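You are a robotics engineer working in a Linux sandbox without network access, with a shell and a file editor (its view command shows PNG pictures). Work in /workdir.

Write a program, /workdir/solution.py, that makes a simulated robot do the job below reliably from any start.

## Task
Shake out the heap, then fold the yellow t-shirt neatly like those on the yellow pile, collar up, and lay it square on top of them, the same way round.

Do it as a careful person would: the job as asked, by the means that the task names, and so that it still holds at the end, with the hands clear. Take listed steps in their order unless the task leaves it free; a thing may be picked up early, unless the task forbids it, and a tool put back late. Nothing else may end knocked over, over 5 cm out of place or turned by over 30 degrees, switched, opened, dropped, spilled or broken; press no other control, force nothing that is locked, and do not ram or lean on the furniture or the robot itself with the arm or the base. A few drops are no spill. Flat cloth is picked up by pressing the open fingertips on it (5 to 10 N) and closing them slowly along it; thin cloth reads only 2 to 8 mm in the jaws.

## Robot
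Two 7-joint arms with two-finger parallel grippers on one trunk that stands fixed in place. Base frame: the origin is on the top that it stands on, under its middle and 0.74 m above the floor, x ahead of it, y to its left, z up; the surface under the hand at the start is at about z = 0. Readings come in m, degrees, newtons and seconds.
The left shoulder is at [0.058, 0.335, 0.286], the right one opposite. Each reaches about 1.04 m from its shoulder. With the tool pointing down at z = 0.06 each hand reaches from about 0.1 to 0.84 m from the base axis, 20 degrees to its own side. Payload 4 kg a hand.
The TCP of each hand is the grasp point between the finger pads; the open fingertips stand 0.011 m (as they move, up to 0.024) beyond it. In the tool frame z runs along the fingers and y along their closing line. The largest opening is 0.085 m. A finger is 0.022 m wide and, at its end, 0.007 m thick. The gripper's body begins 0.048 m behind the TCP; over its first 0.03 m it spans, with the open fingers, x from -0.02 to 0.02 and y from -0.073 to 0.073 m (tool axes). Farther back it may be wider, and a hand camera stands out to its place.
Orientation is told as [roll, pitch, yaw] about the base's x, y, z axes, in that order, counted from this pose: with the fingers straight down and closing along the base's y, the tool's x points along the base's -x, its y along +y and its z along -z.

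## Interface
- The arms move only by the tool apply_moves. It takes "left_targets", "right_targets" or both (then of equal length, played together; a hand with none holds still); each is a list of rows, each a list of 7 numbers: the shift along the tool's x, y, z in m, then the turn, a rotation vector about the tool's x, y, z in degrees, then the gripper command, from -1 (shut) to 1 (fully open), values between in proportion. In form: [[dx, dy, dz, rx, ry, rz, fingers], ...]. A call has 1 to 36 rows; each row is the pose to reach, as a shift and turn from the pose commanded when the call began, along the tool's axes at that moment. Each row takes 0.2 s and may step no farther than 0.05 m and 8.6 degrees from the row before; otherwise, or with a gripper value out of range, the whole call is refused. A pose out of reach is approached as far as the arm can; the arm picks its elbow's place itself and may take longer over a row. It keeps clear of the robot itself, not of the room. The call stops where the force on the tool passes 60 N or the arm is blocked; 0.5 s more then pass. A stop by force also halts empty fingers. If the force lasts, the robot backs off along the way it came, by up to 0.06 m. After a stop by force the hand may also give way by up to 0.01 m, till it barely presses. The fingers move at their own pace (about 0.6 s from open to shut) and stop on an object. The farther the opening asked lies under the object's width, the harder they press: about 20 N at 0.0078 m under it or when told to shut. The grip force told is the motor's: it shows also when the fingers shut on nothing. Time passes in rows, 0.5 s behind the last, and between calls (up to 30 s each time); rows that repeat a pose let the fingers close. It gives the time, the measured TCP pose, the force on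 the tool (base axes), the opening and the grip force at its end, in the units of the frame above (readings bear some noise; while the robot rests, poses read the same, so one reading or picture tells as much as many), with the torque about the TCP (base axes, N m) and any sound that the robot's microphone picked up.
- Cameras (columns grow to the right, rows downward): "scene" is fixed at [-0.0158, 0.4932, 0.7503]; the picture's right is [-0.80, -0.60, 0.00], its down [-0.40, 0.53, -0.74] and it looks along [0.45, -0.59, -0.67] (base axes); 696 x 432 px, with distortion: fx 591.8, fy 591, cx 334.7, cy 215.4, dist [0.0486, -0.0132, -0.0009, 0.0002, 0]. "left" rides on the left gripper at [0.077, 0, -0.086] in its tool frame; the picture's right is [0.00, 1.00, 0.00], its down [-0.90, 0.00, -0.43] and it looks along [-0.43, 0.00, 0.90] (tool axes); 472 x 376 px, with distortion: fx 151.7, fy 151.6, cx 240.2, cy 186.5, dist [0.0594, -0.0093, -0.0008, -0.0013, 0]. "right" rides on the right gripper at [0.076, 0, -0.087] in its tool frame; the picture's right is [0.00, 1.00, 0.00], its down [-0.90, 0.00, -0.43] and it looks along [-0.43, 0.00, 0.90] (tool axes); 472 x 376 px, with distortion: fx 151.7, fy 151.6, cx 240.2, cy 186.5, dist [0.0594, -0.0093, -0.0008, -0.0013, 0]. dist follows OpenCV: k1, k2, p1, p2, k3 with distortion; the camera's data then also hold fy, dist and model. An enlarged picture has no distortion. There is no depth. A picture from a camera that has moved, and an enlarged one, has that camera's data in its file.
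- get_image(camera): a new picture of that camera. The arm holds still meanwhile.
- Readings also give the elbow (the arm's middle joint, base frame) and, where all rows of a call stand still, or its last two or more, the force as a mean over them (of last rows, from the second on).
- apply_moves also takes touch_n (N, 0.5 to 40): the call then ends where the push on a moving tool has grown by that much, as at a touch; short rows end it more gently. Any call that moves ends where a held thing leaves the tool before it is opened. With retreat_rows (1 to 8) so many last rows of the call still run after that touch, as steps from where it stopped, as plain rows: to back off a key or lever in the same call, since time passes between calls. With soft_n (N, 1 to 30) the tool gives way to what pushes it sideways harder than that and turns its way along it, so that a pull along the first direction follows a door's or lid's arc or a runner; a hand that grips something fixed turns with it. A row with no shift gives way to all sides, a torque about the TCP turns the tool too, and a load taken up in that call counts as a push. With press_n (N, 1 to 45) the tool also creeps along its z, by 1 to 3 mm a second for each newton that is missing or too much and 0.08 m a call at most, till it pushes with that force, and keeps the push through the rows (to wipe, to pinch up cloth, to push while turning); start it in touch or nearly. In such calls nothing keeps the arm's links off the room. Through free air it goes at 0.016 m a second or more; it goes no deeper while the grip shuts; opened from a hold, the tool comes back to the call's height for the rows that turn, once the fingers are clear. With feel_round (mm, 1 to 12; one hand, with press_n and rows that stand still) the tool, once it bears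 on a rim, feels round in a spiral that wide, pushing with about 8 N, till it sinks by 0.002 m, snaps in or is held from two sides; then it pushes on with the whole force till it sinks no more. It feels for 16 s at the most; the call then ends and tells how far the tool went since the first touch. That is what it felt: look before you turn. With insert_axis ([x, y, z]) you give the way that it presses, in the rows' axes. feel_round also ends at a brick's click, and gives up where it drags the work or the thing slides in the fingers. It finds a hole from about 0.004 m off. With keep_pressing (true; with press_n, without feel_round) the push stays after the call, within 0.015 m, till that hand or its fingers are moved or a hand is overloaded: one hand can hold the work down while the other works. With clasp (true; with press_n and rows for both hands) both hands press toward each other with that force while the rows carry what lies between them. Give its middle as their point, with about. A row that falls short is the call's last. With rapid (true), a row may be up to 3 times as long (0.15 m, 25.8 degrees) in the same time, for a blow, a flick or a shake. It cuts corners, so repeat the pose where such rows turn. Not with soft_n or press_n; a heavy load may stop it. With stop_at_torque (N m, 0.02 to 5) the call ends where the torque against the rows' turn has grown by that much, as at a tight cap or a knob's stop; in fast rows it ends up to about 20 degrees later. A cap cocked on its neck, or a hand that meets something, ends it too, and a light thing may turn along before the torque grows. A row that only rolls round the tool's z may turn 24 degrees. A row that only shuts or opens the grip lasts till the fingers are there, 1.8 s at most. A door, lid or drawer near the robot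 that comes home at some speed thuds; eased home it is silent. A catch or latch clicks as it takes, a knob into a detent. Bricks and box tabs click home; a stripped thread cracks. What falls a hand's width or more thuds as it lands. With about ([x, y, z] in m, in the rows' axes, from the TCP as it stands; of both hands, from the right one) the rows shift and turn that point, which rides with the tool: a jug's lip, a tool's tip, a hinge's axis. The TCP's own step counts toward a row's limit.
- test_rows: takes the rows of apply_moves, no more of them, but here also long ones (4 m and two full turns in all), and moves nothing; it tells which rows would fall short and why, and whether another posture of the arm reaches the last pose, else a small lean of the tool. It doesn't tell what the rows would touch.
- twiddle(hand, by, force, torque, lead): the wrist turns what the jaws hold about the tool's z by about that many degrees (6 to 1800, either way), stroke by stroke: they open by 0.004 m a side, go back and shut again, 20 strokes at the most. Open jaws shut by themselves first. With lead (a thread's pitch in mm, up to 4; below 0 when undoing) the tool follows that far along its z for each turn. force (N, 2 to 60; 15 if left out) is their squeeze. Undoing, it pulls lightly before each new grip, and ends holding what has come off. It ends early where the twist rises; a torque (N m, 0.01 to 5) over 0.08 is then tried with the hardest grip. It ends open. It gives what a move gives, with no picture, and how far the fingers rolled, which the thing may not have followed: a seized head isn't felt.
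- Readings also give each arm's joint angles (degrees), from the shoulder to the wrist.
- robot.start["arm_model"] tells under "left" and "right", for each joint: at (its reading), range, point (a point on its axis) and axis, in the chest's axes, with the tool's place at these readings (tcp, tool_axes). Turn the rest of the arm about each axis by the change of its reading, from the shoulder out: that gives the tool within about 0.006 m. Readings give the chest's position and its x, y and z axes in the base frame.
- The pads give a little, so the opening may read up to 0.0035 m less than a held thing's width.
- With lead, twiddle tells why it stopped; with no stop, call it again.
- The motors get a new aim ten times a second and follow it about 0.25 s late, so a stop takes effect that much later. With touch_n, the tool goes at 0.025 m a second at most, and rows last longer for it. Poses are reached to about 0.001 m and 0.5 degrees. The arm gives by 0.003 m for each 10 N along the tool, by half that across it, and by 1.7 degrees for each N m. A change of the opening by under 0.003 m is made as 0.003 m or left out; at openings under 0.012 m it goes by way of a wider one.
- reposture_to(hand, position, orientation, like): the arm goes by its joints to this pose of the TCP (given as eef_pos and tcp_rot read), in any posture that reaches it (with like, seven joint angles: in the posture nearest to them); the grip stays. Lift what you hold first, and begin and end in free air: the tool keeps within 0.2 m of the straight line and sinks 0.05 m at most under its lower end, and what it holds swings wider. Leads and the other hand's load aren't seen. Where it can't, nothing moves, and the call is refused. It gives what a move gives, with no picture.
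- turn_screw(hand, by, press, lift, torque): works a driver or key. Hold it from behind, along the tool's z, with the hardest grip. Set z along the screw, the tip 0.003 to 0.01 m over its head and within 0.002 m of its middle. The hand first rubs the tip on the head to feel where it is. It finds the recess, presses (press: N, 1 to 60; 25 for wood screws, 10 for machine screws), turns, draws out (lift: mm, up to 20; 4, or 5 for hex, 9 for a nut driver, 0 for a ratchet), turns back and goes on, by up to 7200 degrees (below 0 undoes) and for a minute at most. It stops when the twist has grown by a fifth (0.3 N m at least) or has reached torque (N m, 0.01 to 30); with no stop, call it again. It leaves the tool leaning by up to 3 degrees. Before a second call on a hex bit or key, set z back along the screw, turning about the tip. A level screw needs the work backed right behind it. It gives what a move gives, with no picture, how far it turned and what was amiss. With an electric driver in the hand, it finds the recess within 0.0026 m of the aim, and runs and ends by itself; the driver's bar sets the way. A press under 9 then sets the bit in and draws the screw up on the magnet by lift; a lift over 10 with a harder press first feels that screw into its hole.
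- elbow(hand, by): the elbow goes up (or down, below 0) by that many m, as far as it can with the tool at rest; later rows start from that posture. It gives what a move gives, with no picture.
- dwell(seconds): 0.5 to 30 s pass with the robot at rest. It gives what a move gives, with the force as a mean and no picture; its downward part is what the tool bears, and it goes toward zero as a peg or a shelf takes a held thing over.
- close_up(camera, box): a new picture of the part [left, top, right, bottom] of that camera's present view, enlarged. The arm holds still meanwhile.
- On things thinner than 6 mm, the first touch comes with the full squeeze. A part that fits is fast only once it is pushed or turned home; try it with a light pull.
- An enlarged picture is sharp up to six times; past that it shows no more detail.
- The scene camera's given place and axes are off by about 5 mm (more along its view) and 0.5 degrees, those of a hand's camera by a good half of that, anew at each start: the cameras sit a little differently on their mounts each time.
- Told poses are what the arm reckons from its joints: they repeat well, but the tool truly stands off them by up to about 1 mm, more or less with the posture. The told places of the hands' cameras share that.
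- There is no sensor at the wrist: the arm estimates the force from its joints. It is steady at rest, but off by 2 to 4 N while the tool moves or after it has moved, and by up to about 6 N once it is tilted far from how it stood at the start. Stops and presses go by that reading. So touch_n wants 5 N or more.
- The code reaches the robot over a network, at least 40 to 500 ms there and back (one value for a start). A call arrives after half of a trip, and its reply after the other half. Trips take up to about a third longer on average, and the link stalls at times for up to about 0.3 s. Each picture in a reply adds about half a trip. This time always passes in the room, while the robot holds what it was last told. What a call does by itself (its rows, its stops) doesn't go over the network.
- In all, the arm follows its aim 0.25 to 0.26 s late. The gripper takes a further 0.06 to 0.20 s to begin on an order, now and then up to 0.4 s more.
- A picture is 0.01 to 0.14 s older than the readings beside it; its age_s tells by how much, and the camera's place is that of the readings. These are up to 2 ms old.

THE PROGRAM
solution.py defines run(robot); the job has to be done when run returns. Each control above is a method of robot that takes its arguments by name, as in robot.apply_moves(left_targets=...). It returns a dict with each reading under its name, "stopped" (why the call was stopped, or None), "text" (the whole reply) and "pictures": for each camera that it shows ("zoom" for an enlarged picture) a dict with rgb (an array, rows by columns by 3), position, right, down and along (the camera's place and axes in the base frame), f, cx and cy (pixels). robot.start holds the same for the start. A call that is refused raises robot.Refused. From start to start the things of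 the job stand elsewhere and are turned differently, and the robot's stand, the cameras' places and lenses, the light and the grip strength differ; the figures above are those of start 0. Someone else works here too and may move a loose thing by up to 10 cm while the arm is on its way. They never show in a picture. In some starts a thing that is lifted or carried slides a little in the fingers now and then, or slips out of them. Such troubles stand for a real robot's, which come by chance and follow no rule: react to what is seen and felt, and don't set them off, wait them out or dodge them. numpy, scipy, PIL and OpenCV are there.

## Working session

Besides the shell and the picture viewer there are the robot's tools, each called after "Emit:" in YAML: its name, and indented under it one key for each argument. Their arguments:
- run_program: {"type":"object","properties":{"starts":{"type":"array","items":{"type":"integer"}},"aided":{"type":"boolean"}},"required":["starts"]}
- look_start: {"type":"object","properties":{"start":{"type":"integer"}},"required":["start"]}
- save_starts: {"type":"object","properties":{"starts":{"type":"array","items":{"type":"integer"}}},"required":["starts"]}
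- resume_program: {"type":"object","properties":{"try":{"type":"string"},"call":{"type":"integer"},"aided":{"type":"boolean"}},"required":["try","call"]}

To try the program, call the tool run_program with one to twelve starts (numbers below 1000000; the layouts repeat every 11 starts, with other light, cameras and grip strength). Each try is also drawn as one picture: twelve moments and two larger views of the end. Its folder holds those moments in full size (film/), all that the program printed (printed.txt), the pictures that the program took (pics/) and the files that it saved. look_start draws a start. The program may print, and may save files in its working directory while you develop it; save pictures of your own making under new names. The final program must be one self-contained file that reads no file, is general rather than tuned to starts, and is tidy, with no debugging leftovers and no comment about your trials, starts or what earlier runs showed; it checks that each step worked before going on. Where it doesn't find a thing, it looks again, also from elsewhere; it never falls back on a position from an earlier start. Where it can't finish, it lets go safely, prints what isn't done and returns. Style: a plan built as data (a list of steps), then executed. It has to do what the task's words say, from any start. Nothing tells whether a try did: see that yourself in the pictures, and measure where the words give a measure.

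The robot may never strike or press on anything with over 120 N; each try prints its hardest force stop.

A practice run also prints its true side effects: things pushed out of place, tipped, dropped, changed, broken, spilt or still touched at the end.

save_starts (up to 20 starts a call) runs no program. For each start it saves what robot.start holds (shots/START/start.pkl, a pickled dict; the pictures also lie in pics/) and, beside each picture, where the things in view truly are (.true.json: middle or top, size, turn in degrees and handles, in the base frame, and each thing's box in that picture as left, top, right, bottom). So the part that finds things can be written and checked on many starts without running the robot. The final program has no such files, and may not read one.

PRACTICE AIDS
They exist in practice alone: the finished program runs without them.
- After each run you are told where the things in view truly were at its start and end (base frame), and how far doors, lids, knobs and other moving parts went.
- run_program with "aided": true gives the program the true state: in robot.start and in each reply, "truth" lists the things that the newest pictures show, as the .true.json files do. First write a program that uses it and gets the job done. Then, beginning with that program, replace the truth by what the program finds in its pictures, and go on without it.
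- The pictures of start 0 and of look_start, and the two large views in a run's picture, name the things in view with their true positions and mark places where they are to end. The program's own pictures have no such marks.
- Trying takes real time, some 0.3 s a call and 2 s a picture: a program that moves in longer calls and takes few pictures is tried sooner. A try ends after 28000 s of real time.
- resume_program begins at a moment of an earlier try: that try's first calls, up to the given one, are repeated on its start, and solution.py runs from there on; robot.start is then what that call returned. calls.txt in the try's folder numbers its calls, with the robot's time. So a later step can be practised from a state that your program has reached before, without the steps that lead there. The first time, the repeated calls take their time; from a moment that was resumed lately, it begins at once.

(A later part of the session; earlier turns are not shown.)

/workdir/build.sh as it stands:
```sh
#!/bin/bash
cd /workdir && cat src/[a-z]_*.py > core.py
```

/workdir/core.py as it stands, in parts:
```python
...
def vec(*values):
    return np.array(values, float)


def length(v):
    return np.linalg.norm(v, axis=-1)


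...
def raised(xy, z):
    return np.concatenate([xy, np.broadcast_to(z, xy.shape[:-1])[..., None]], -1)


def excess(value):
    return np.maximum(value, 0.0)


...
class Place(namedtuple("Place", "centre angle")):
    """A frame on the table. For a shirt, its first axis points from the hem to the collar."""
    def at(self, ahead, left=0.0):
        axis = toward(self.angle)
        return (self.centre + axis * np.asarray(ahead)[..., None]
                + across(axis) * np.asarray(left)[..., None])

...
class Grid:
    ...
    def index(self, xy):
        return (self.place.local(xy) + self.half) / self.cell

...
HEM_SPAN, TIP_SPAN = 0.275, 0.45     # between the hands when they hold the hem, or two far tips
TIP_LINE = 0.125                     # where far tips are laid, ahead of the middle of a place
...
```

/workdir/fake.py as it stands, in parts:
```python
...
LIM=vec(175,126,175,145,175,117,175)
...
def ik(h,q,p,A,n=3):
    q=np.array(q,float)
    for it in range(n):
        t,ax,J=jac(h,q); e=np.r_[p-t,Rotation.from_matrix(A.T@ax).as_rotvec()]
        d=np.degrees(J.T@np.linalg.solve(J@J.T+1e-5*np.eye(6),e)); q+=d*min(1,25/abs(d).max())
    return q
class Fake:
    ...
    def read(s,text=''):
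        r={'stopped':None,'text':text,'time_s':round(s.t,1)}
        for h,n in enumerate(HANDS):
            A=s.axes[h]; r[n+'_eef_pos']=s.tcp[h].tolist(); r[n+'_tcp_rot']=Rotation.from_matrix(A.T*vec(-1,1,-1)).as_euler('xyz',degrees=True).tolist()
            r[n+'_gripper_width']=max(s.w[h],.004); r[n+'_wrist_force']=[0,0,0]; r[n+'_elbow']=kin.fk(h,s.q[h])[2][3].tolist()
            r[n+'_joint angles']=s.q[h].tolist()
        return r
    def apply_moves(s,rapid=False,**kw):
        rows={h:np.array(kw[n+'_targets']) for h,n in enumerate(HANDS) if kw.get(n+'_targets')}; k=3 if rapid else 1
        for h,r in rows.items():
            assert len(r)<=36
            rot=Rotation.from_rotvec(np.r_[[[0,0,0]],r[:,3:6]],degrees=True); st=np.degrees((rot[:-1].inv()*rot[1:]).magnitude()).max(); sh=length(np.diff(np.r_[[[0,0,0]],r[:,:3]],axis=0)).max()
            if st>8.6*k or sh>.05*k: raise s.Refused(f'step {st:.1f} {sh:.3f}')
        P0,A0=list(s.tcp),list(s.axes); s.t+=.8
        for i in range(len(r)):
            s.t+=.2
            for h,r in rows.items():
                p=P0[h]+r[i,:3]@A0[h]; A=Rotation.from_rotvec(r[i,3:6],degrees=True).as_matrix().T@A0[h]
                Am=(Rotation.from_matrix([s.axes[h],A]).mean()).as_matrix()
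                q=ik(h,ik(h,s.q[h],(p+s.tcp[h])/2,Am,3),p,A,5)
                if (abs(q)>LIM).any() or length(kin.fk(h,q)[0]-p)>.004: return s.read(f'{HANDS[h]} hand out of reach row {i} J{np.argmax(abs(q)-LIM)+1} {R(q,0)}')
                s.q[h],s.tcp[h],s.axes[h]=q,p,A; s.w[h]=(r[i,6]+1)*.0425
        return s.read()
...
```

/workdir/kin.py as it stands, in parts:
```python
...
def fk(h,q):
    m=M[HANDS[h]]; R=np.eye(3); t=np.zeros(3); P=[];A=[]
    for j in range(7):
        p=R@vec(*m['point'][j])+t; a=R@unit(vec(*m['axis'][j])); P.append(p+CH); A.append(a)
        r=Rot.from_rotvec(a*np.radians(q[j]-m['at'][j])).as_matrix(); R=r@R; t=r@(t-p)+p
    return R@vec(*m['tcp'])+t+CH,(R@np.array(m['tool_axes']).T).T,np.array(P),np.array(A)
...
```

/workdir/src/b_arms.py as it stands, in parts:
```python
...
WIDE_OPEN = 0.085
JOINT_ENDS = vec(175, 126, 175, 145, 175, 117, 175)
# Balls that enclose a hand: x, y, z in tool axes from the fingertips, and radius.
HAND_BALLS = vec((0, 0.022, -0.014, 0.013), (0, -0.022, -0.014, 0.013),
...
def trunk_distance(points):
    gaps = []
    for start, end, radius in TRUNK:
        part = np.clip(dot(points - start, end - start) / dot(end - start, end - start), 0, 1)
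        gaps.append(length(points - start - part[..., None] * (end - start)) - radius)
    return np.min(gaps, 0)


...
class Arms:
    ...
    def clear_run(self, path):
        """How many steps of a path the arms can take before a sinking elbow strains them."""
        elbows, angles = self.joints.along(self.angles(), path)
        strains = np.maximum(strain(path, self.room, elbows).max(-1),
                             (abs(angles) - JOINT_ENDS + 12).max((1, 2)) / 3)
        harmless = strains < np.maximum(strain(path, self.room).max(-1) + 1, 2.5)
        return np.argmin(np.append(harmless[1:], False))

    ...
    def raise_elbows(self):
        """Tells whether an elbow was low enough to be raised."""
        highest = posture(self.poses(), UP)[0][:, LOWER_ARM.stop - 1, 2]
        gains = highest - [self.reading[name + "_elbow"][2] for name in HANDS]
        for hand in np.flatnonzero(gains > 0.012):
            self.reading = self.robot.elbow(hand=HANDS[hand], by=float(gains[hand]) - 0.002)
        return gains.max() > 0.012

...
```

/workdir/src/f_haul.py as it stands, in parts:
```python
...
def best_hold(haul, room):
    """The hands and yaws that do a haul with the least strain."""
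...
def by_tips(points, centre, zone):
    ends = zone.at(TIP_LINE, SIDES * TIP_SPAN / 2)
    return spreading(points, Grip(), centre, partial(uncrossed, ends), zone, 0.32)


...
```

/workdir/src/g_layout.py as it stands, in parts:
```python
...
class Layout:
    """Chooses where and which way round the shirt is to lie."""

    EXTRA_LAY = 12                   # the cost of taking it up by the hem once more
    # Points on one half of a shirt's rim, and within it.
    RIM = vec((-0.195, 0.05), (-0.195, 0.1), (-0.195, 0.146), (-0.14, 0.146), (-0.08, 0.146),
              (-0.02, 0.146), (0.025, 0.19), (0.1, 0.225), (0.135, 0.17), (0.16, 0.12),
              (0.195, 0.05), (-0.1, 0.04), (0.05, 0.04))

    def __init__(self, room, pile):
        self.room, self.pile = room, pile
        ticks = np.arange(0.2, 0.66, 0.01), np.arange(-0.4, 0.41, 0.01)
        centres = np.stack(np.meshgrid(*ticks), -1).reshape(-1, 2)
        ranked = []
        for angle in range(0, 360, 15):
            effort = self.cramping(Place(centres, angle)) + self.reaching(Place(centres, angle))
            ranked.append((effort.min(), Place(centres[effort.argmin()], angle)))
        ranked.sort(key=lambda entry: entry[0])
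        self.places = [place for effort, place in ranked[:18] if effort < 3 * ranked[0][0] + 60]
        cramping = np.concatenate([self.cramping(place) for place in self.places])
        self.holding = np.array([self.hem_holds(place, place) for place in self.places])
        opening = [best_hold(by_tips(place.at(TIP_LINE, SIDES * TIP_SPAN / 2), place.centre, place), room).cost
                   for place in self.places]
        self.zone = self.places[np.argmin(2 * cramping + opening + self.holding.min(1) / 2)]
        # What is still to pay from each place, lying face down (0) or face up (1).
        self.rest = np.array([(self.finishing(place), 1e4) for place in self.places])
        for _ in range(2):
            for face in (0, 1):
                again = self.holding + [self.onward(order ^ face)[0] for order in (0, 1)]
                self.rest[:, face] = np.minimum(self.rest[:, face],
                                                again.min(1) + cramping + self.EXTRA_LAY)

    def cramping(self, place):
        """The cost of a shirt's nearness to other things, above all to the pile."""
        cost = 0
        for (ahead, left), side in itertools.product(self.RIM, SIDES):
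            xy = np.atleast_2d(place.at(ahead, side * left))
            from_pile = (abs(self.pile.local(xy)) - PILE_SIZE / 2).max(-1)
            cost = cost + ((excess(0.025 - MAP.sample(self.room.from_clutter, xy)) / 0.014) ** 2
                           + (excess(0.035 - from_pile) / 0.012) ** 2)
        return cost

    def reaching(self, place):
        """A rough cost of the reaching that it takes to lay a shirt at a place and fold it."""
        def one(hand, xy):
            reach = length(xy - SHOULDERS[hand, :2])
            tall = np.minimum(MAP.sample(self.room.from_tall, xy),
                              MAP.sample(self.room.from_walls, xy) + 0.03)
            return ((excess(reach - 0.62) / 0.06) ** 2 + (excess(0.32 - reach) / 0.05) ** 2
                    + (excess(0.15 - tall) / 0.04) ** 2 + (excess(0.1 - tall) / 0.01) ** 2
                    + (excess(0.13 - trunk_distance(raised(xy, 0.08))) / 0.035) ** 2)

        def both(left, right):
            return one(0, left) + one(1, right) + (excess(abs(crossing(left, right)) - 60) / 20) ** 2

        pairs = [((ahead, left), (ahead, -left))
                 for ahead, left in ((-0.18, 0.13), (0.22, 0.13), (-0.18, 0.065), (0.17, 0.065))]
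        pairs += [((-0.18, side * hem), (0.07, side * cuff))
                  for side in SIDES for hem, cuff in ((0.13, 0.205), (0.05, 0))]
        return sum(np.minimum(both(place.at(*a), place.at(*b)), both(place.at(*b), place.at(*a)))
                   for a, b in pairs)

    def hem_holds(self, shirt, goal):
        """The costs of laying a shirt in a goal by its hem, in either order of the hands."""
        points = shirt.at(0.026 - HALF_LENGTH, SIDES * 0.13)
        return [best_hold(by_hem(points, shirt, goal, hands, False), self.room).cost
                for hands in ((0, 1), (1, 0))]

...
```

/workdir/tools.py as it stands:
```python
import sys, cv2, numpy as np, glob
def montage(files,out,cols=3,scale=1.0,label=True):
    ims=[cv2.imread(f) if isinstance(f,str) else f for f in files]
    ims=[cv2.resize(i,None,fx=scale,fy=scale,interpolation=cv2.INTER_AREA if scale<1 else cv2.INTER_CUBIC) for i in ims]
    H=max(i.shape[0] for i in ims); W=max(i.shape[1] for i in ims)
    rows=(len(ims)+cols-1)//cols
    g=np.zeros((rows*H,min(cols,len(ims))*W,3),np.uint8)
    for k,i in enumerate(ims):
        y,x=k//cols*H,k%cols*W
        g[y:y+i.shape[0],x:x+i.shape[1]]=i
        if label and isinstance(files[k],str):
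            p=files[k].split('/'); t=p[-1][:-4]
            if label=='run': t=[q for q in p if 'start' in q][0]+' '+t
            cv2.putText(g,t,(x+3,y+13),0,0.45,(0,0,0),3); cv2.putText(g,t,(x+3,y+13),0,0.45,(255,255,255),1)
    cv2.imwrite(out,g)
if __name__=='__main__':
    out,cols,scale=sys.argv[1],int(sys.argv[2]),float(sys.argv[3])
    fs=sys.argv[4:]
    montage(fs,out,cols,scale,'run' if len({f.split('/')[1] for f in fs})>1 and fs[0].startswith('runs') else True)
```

```bash
cd /workdir && python3 - <<'EOF'
def sub(path, a, b):
    s=open(path).read(); assert a in s,(path,a); open(path,'w').write(s.replace(a,b))
G='src/g_layout.py'
s=open(G).read()
a=s.index('    def __init__(self, room, pile):'); b=s.index('        # What is still to pay')
s=s[:a]+'''    # Where the two hands pass while they open it, and while they lay it by the hem and fold it.
    OPENING = [((ahead, left), (ahead, -left))
               for ahead, left in ((-0.2, 0.22), (-0.08, 0.22), (0.02, 0.22), (0.125, 0.22), (-0.18, 0.13))]
    FOLDING = ([((ahead, left), (ahead, -left))
                for ahead, left in ((-0.18, 0.13), (0.22, 0.13), (-0.18, 0.065), (0.17, 0.065))]
               + [((-0.18, side * hem), (0.07, side * cuff))
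                  for side in SIDES for hem, cuff in ((0.13, 0.205), (0.05, 0))])

    def __init__(self, room, pile):
        self.room, self.pile = room, pile
        self.zone = min(self.candidates(self.OPENING, 8), key=self.opening)
        self.places = self.candidates(self.FOLDING, 18)
        cramping = np.concatenate([self.cramping(place) for place in self.places])
        self.holding = np.array([self.hem_holds(place, place) for place in self.places])
'''+s[b:]
s=s.replace('(-0.1, 0.04), (0.05, 0.04))\n\n','(-0.1, 0.04), (0.05, 0.04))\n')
s=s.replace('''    def cramping(self, place):''','''    def candidates(self, passes, count):
        """The places that look best by a rough reckoning, at most one for each direction."""
        ticks = np.arange(0.2, 0.66, 0.01), np.arange(-0.4, 0.41, 0.01)
        centres = np.stack(np.meshgrid(*ticks), -1).reshape(-1, 2)
        ranked = []
        for angle in range(0, 360, 15):
            effort = self.cramping(Place(centres, angle)) + self.reaching(Place(centres, angle), passes)
            ranked.append((effort.min(), Place(centres[effort.argmin()], angle)))
        ranked.sort(key=lambda entry: entry[0])
        return [place for effort, place in ranked[:count] if effort < 3 * ranked[0][0] + 60]

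    def cramping(self, place):''')
s=s.replace('''    def reaching(self, place):
        """A rough cost of the reaching that it takes to lay a shirt at a place and fold it."""''','''    def reaching(self, place, passes):
        """A rough cost of the hands' passing pairs of points in a place."""''')
a=s.index('        pairs = [((ahead, left), (ahead, -left))'); b=s.index('        return sum(np.minimum(both')
s=s[:a]+s[b:]
s=s.replace("for a, b in pairs)","for a, b in passes)")
s=s.replace('''    def hem_holds(''','''    def opening(self, zone):
        """The cost of working a shirt open in a zone."""
        tips = by_tips(zone.at(TIP_LINE, SIDES * TIP_SPAN / 2), zone.centre, zone)
        return (2 * self.cramping(zone).item() + best_hold(tips, self.room).cost
                + min(self.hem_holds(zone, zone)) / 2)

    def hem_holds(''')
open(G,'w').write(s)
sub('fake.py','''        d=np.degrees(J.T@np.linalg.solve(J@J.T+1e-5*np.eye(6),e)); q+=d*min(1,25/abs(d).max())''','''        d=np.degrees(J.T@np.linalg.solve(J@J.T+1e-5*np.eye(6),e)); free=(abs(q+d)<LIM-2)|(q*d<0); J=J*free
        d=np.degrees(J.T@np.linalg.solve(J@J.T+1e-5*np.eye(6),e)); q=np.clip(q+d*min(1,25/abs(d).max()),-LIM,LIM)''')
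sub('fake.py',"if (abs(q)>LIM).any() or length(kin.fk(h,q)[0]-p)>.004:","if abs(kin.fk(h,q)[1]-A).max()>.04 or length(kin.fk(h,q)[0]-p)>.004:")
EOF
./build.sh; export OMP_NUM_THREADS=1 OPENBLAS_NUM_THREADS=1; python3 t_lay.py | cut -c1-60; cat > fk.sh <<'EOF'
export OMP_NUM_THREADS=1 OPENBLAS_NUM_THREADS=1
python3 fake.py 0 1 2 3 4 5 > tmp/fa.txt 2>&1 & python3 fake.py 6 7 8 9 10 > tmp/fb.txt 2>&1; wait; cat tmp/fa.txt tmp/fb.txt | grep -E '^layout|strain ([3-9]|[0-9][0-9])|out of|Error' | cut -c1-160 | awk '!(s[$0]++)'
EOF
bash fk.sh
```

```text
0 14s n18 zone [0.49 0.4 ] 345 cramp 0 tips 8 | o0 85 [0.53 
1 15s n18 zone [0.37 0.18] 135 cramp 9 tips 1 | o0 152 [0.39
2 15s n18 zone [0.47 0.23] 330 cramp 0 tips 1 | o0 26 [0.49 
3 14s n18 zone [0.48 0.27] 330 cramp 0 tips 2 | o0 66 [0.46 
4 14s n18 zone [0.5  0.09] 180 cramp 1 tips 6 | o0 57 [0.46 
5 14s n18 zone [0.45 0.37] 345 cramp 0 tips 3 | o0 66 [0.51 
6 16s n18 zone [ 0.21 -0.1 ] 255 cramp 30 tips 13 | o0 107 [
7 15s n18 zone [ 0.34 -0.02] 195 cramp 7 tips 11 | o0 64 [ 0
8 15s n18 zone [ 0.38 -0.05] 120 cramp 8 tips 4 | o0 81 [ 0.
9 15s n18 zone [0.34 0.21] 135 cramp 0 tips 3 | o0 133 [0.32
10 15s n18 zone [ 0.39 -0.08] 120 cramp 31 tips 3 | o0 69 [ 
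layout 0 face 0 t 259 lays 6 ok
layout 0 face 1 t 264 lays 6 ok
layout 1 face 0 t 285 lays 6 ok
layout 1 face 1 t 172 lays 5 Trouble('a hand fell short')
  strain 3.5 tall 188 at 14 of 16 [[0.44, 0.44, 0.07, 120.8, -0.4, 1.09], [0.64, 0.26, 0.07, 99.27, -4.72, 42.31]]
  #68 apply 2  t155.2 (0s) ['right hand out of reach row 1 J1 [175.0, -38.0, 117.0, 78.0, 34.0, 73.0, -98.0]']
  #71 apply 2  t162.2 (0s) ['right hand out of reach row 0 J1 [175.0, -66.0, 71.0, 78.0, 73.0, 103.0, -122.0]']
  #74 apply 2  t169.2 (0s) ['right hand out of reach row 0 J1 [175.0, -66.0, 71.0, 78.0, 73.0, 104.0, -122.0]']
layout 2 face 0 t 255 lays 6 ok
layout 2 face 1 t 211 lays 5 ok
layout 3 face 0 t 210 lays 6 Trouble('a hand fell short')
  #88 apply 2  t192.6 (0s) ['right hand out of reach row 1 J1 [173.0, -40.0, 91.0, 116.0, 45.0, 64.0, -30.0]']
  #91 apply 2  t199.6 (0s) ['right hand out of reach row 0 J1 [175.0, -34.0, 94.0, 117.0, 42.0, 64.0, -24.0]']
  #94 apply 2  t206.6 (0s) ['right hand out of reach row 0 J1 [175.0, -34.0, 94.0, 117.0, 42.0, 64.0, -24.0]']
layout 3 face 1 t 223 lays 5 ok
layout 4 face 0 t 98 lays 3 Trouble('a hand fell short')
  #37 apply 2  t81.2 (0s) ['right hand out of reach row 1 J1 [175.0, -75.0, 71.0, 71.0, 83.0, 108.0, -50.0]']
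  #40 apply 2  t88.2 (0s) ['right hand out of reach row 0 J1 [175.0, -50.0, 116.0, 72.0, 45.0, 79.0, -35.0]']
  #43 apply 2  t95.2 (0s) ['right hand out of reach row 0 J1 [175.0, -77.0, 69.0, 72.0, 84.0, 110.0, -51.0]']
layout 4 face 1 t 98 lays 3 Trouble('a hand fell short')
layout 5 face 0 t 280 lays 7 ok
layout 5 face 1 t 220 lays 5 ok
layout 6 face 0 t 66 lays 2 Trouble('there is no clear way for the arms')
  strain 5.2 trunk 70 at 8 of 13 [[0.43, -0.12, 0.14, 125.78, 8.92, 5.71], [0.01, -0.01, 0.14, 315.94, -34.04, 18.91]]
layout 6 face 1 t 66 lays 2 Trouble('there is no clear way for the arms')
layout 7 face 0 t 207 lays 5 ok
layout 7 face 1 t 265 lays 6 ok
layout 8 face 0 t 269 lays 6 ok
layout 8 face 1 t 282 lays 6 ok
  strain 3.0 clutter 113 at 11 of 12 [[0.11, 0.08, 0.01, 70.02, 0.64, 3.2], [0.12, -0.2, 0.01, 254.64, -6.15, -22.23]]
layout 9 face 0 t 253 lays 6 Trouble('there is no clear way for the arms')
  strain 7.0 far 1 at 4 of 6 [[0.18, 0.45, 0.1, 256.31, -29.56, 61.29], [0.2, 0.58, 0.1, 251.01, -18.84, 42.6]]
layout 9 face 1 t 263 lays 6 ok
  strain 3.0 far 1 at 3 of 5 [[0.18, 0.45, 0.1, 224.46, -33.47, 54.44], [0.2, 0.58, 0.1, 241.34, -17.78, 46.81]]
  strain 3.3 cross 12 at 2 of 3 [[0.25, 0.41, 0.15, 240.89, -27.06, 50.1], [0.24, 0.55, 0.16, 242.84, -8.83, 44.23]]
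  strain 3.3 cross 12 at 0 of 17 [[0.25, 0.41, 0.15, 240.89, -27.06, 50.1], [0.24, 0.55, 0.16, 242.84, -8.83, 44.23]]
layout 10 face 0 t 99 lays 2 Trouble('a hand fell short')
  #36 apply 2  t82.2 (0s) ['left hand out of reach row 0 J1 [175.0, -50.0, 110.0, 69.0, 46.0, 87.0, -30.0]']
  #39 apply 2  t89.2 (0s) ['left hand out of reach row 0 J1 [175.0, -64.0, 83.0, 69.0, 68.0, 104.0, -40.0]']
  #42 apply 2  t96.2 (0s) ['left hand out of reach row 0 J1 [175.0, -65.0, 82.0, 69.0, 69.0, 104.0, -41.0]']
layout 10 face 1 t 99 lays 2 Trouble('a hand fell short')
```

```bash
cd /workdir && ls runs/017_start44/pics | head -30; python3 tools.py tmp/m.png 3 1 $(ls runs/017_start44/pics/*left.png | head -5) runs/017_start50/pics/$(ls runs/017_start50/pics | grep left.png | sed -n 3p)
```

```text
000_left.json
000_left.png
000_right.json
000_right.png
000_scene.json
000_scene.png
003_left.json
003_left.png
004_right.json
004_right.png
007_left.json
007_left.png
008_right.json
008_right.png
011_left.json
011_left.png
012_right.json
012_right.png
014_left.json
014_left.png
015_right.json
015_right.png
018_left.json
018_left.png
019_right.json
019_right.png
021_left.json
021_left.png
023_zoom.json
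023_zoom.png
```

View /workdir/tmp/m.png

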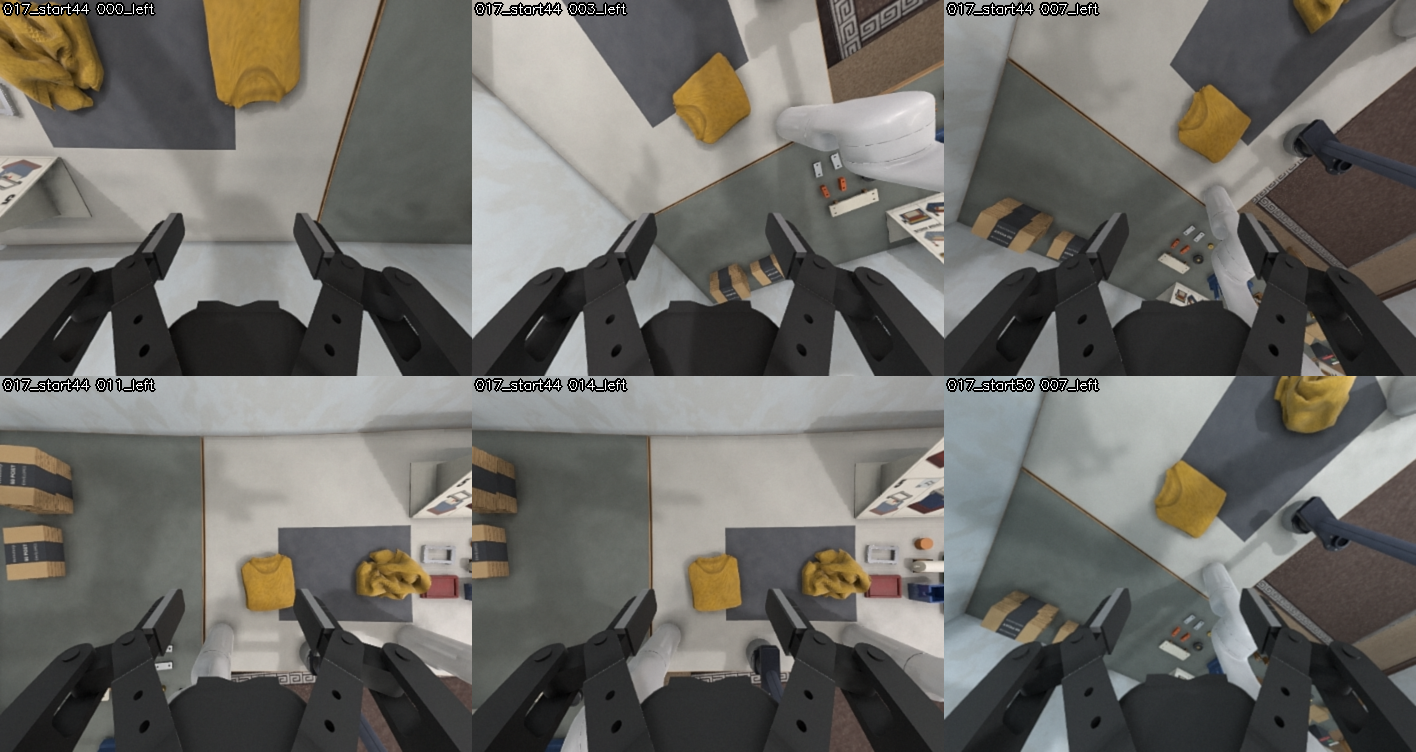

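```bash
cd /workdir && python3 - <<'EOF'
def sub(path, a, b):
    s=open(path).read(); assert a in s,(path,a); open(path,'w').write(s.replace(a,b))
G='src/g_layout.py'; B='src/b_arms.py'
sub(G,"np.arange(-0.4, 0.41, 0.01)","np.arange(-0.55, 0.56, 0.01)")
sub(G,"return ((excess(reach - 0.62) / 0.06) ** 2 + (excess(0.32 - reach) / 0.05) ** 2\n","return ((excess(reach - 0.63) / 0.08) ** 2 + (excess(reach - 0.82) / 0.03) ** 2\n                    + (excess(0.32 - reach) / 0.05) ** 2\n")
sub(G,"(excess(0.13 - trunk_distance(raised(xy, 0.08))) / 0.035) ** 2","(excess(0.13 - trunk_distance(raised(xy, 0.08))) / 0.025) ** 2")
sub(B,"JOINT_ENDS = vec(175, 126, 175, 145, 175, 117, 175)\n","JOINT_ENDS = vec(165, 120, 60, 141, 150, 113, 165)   # beyond these an arm is about to wind up\n")
sub(B,"(abs(angles) - JOINT_ENDS + 12).max((1, 2)) / 3)","2.5 + (abs(angles) - JOINT_ENDS).max((1, 2)) / 3)")
sub(B,"for hand in np.flatnonzero(gains > 0.012):","for hand in np.flatnonzero(gains > 0.006):")
sub(B,"return gains.max() > 0.012","return gains.max() > 0.006")
sub(B,"by=float(gains[hand]) - 0.002","by=float(gains[hand])")
EOF
./build.sh; export OMP_NUM_THREADS=1 OPENBLAS_NUM_THREADS=1; python3 t_lay.py; bash fk.sh;  grep -c elbow tmp/fake_*_?.txt | tr '\n' ' '; grep -c repos tmp/fake_*_?.txt | tr '\n' ' '
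```

```text
0 14s n18 zone [0.41 0.44] 0 cramp 0 tips 4 | o0 85 [0.53 0.02] 270 face1 | o1 46 [ 0.46 -0.03] 240 face0 cr11 hem11 [1, 1, 6, 16]
1 17s n18 zone [0.37 0.18] 135 cramp 9 tips 1 | o0 151 [0.4  0.16] 60 face0 cr18 hem9 [4, 8, 32, 80] | o1 112 [0.33 0.16] 225 face0 cr12 hem15 [2, 14, 11, 59]
2 17s n18 zone [0.48 0.22] 330 cramp 0 tips 2 | o0 26 [0.5  0.11] 105 face0 cr0 hem14 [2, 1, 5, 4] | o1 19 [0.5  0.11] 105 face0 cr0 hem6 [2, 1, 5, 4]
3 16s n18 zone [0.5  0.25] 330 cramp 0 tips 2 | o0 66 [0.46 0.09] 270 face0 cr0 hem24 [1, 1, 6, 33] | o1 35 [0.49 0.07] 135 face0 cr0 hem11 [2, 8, 5, 9]
4 15s n18 zone [0.48 0.38] 345 cramp 0 tips 5 | o0 47 [0.46 0.04] 270 face0 cr0 hem5 [1, 1, 7, 32] | o1 27 [ 0.4  -0.05] 240 face0 cr0 hem3 [2, 1, 4, 17]
5 15s n18 zone [0.46 0.37] 345 cramp 0 tips 4 | o0 68 [0.51 0.02] 270 face0 cr4 hem6 [22, 4, 10, 35] | o1 32 [ 0.49 -0.07] 180 face0 cr1 hem7 [7, 4, 10, 4]
6 16s n18 zone [0.42 0.49] 0 cramp 0 tips 8 | o0 110 [ 0.27 -0.1 ] 270 face0 cr31 hem11 [4, 9, 10, 44] | o1 103 [ 0.45 -0.02] 225 face0 cr59 hem8 [22, 4, 6, 4]
7 15s n18 zone [0.31 0.55] 180 cramp 3 tips 11 | o0 64 [ 0.3  -0.05] 255 face0 cr10 hem9 [2, 12, 14, 17] | o1 47 [ 0.36 -0.04] 120 face0 cr16 hem6 [1, 1, 9, 14]
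8 15s n18 zone [0.35 0.54] 15 cramp 1 tips 15 | o0 85 [ 0.3  -0.05] 75 face0 cr21 hem17 [16, 7, 8, 17] | o1 44 [0.46 0.01] 225 face0 cr12 hem12 [4, 1, 10, 5]
9 16s n18 zone [0.35 0.21] 135 cramp 0 tips 1 | o0 169 [0.38 0.18] 60 face0 cr2 hem14 [4, 3, 22, 125] | o1 215 [0.44 0.27] 120 face0 cr0 hem6 [5, 38, 11, 210]
10 14s n18 zone [0.31 0.52] 180 cramp 1 tips 7 | o0 69 [ 0.26 -0.07] 255 face0 cr15 hem7 [2, 21, 10, 15] | o1 67 [ 0.26 -0.07] 255 face0 cr15 hem4 [2, 21, 10, 15]
layout 0 face 0 t 255 lays 6 ok
layout 0 face 1 t 268 lays 6 ok
layout 1 face 0 t 253 lays 6 Trouble('a hand fell short')
  #103 apply 2  t236.2 (0s) ['left hand out of reach row 1 J7 [97.0, 42.0, 133.0, 92.0, 142.0, -115.0, -175.0]']
  #106 apply 1  t243.2 (0s) ['left hand out of reach row 0 J6 [96.0, 44.0, 134.0, 92.0, 143.0, -117.0, -175.0]']
  #109 apply 1  t250.2 (0s) ['left hand out of reach row 0 J6 [96.0, 44.0, 135.0, 92.0, 142.0, -117.0, -175.0]']
layout 1 face 1 t 221 lays 5 Trouble('there is no clear way for the arms')
  strain 3.5 tall 188 at 14 of 16 [[0.44, 0.44, 0.07, 120.8, -0.4, 1.09], [0.64, 0.26, 0.07, 99.26, -4.72, 42.31]]
  strain 11.9 far 1 at 13 of 17 [[0.21, 0.53, 0.25, 129.78, 10.87, 3.78], [0.21, 0.4, 0.26, 264.43, 9.05, 8.26]]
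layout 2 face 0 t 262 lays 6 ok
layout 2 face 1 t 210 lays 5 ok
layout 3 face 0 t 316 lays 6 ok
layout 3 face 1 t 217 lays 5 ok
layout 4 face 0 t 257 lays 6 ok
layout 4 face 1 t 222 lays 5 ok
layout 5 face 0 t 308 lays 7 ok
layout 5 face 1 t 258 lays 5 ok
layout 6 face 0 t 297 lays 6 ok
layout 6 face 1 t 344 lays 5 ok
  strain 3.4 near 2 at 3 of 5 [[0.31, 0.27, 0.1, 88.23, 92.11, 20.38], [0.34, 0.14, 0.1, 280.04, -12.2, 0.29]]
  #126 apply 7  t286.6 (0s) ['left hand out of reach row 0 J5 [138.0, 66.0, 59.0, 143.0, 175.0, -33.0, -175.0]']
layout 7 face 0 t 69 lays 2 Trouble('there is no clear way for the arms')
  strain 14.7 far 1 at 12 of 13 [[0.19, 0.77, 0.01, 248.85, 34.26, -9.31], [0.19, 0.34, 0.01, 219.87, 43.38, -17.23]]
layout 7 face 1 t 69 lays 2 Trouble('there is no clear way for the arms')
layout 8 face 0 t 271 lays 6 ok
layout 8 face 1 t 304 lays 6 ok
layout 9 face 0 t 231 lays 6 Trouble('there is no clear way for the arms')
  strain 3.1 far 1 at 0 of 3 [[0.39, 0.33, 0.03, 152.52, -14.35, -33.19], [0.52, 0.29, 0.02, 150.12, 7.5, 8.81]]
  strain 15.9 twist 8 at 14 of 18 [[0.1, 0.42, 0.26, 274.11, 40.9, 20.68], [0.15, 0.54, 0.26, 248.61, 28.1, 28.77]]
layout 9 face 1 t 236 lays 6 Trouble('there is no clear way for the arms')
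  strain 3.1 far 1 at 0 of 3 [[0.39, 0.33, 0.03, 152.19, -14.55, -33.1], [0.52, 0.29, 0.02, 149.77, 7.4, 8.73]]
  strain 15.9 twist 8 at 14 of 18 [[0.1, 0.42, 0.26, 273.83, 40.8, 20.55], [0.15, 0.54, 0.26, 248.42, 27.83, 28.47]]
layout 10 face 0 t 240 lays 5 ok
layout 10 face 1 t 282 lays 6 ok
tmp/fake_0_0.txt:5 tmp/fake_0_1.txt:5 tmp/fake_10_0.txt:5 tmp/fake_10_1.txt:7 tmp/fake_1_0.txt:16 tmp/fake_1_1.txt:2 tmp/fake_2_0.txt:4 tmp/fake_2_1.txt:1 tmp/fake_3_0.txt:10 tmp/fake_3_1.txt:4 tmp/fake_4_0.txt:3 tmp/fake_4_1.txt:3 tmp/fake_5_0.txt:9 tmp/fake_5_1.txt:10 tmp/fake_6_0.txt:10 tmp/fake_6_1.txt:28 tmp/fake_7_0.txt:1 tmp/fake_7_1.txt:1 tmp/fake_8_0.txt:6 tmp/fake_8_1.txt:15 tmp/fake_9_0.txt:3 tmp/fake_9_1.txt:2 tmp/fake_0_0.txt:0 tmp/fake_0_1.txt:0 tmp/fake_10_0.txt:0 tmp/fake_10_1.txt:0 tmp/fake_1_0.txt:2 tmp/fake_1_1.txt:2 tmp/fake_2_0.txt:0 tmp/fake_2_1.txt:0 tmp/fake_3_0.txt:2 tmp/fake_3_1.txt:0 tmp/fake_4_0.txt:0 tmp/fake_4_1.txt:0 tmp/fake_5_0.txt:1 tmp/fake_5_1.txt:1 tmp/fake_6_0.txt:1 tmp/fake_6_1.txt:2 tmp/fake_7_0.txt:0 tmp/fake_7_1.txt:0 tmp/fake_8_0.txt:0 tmp/fake_8_1.txt:1 tmp/fake_9_0.txt:0 tmp/fake_9_1.txt:0 
```

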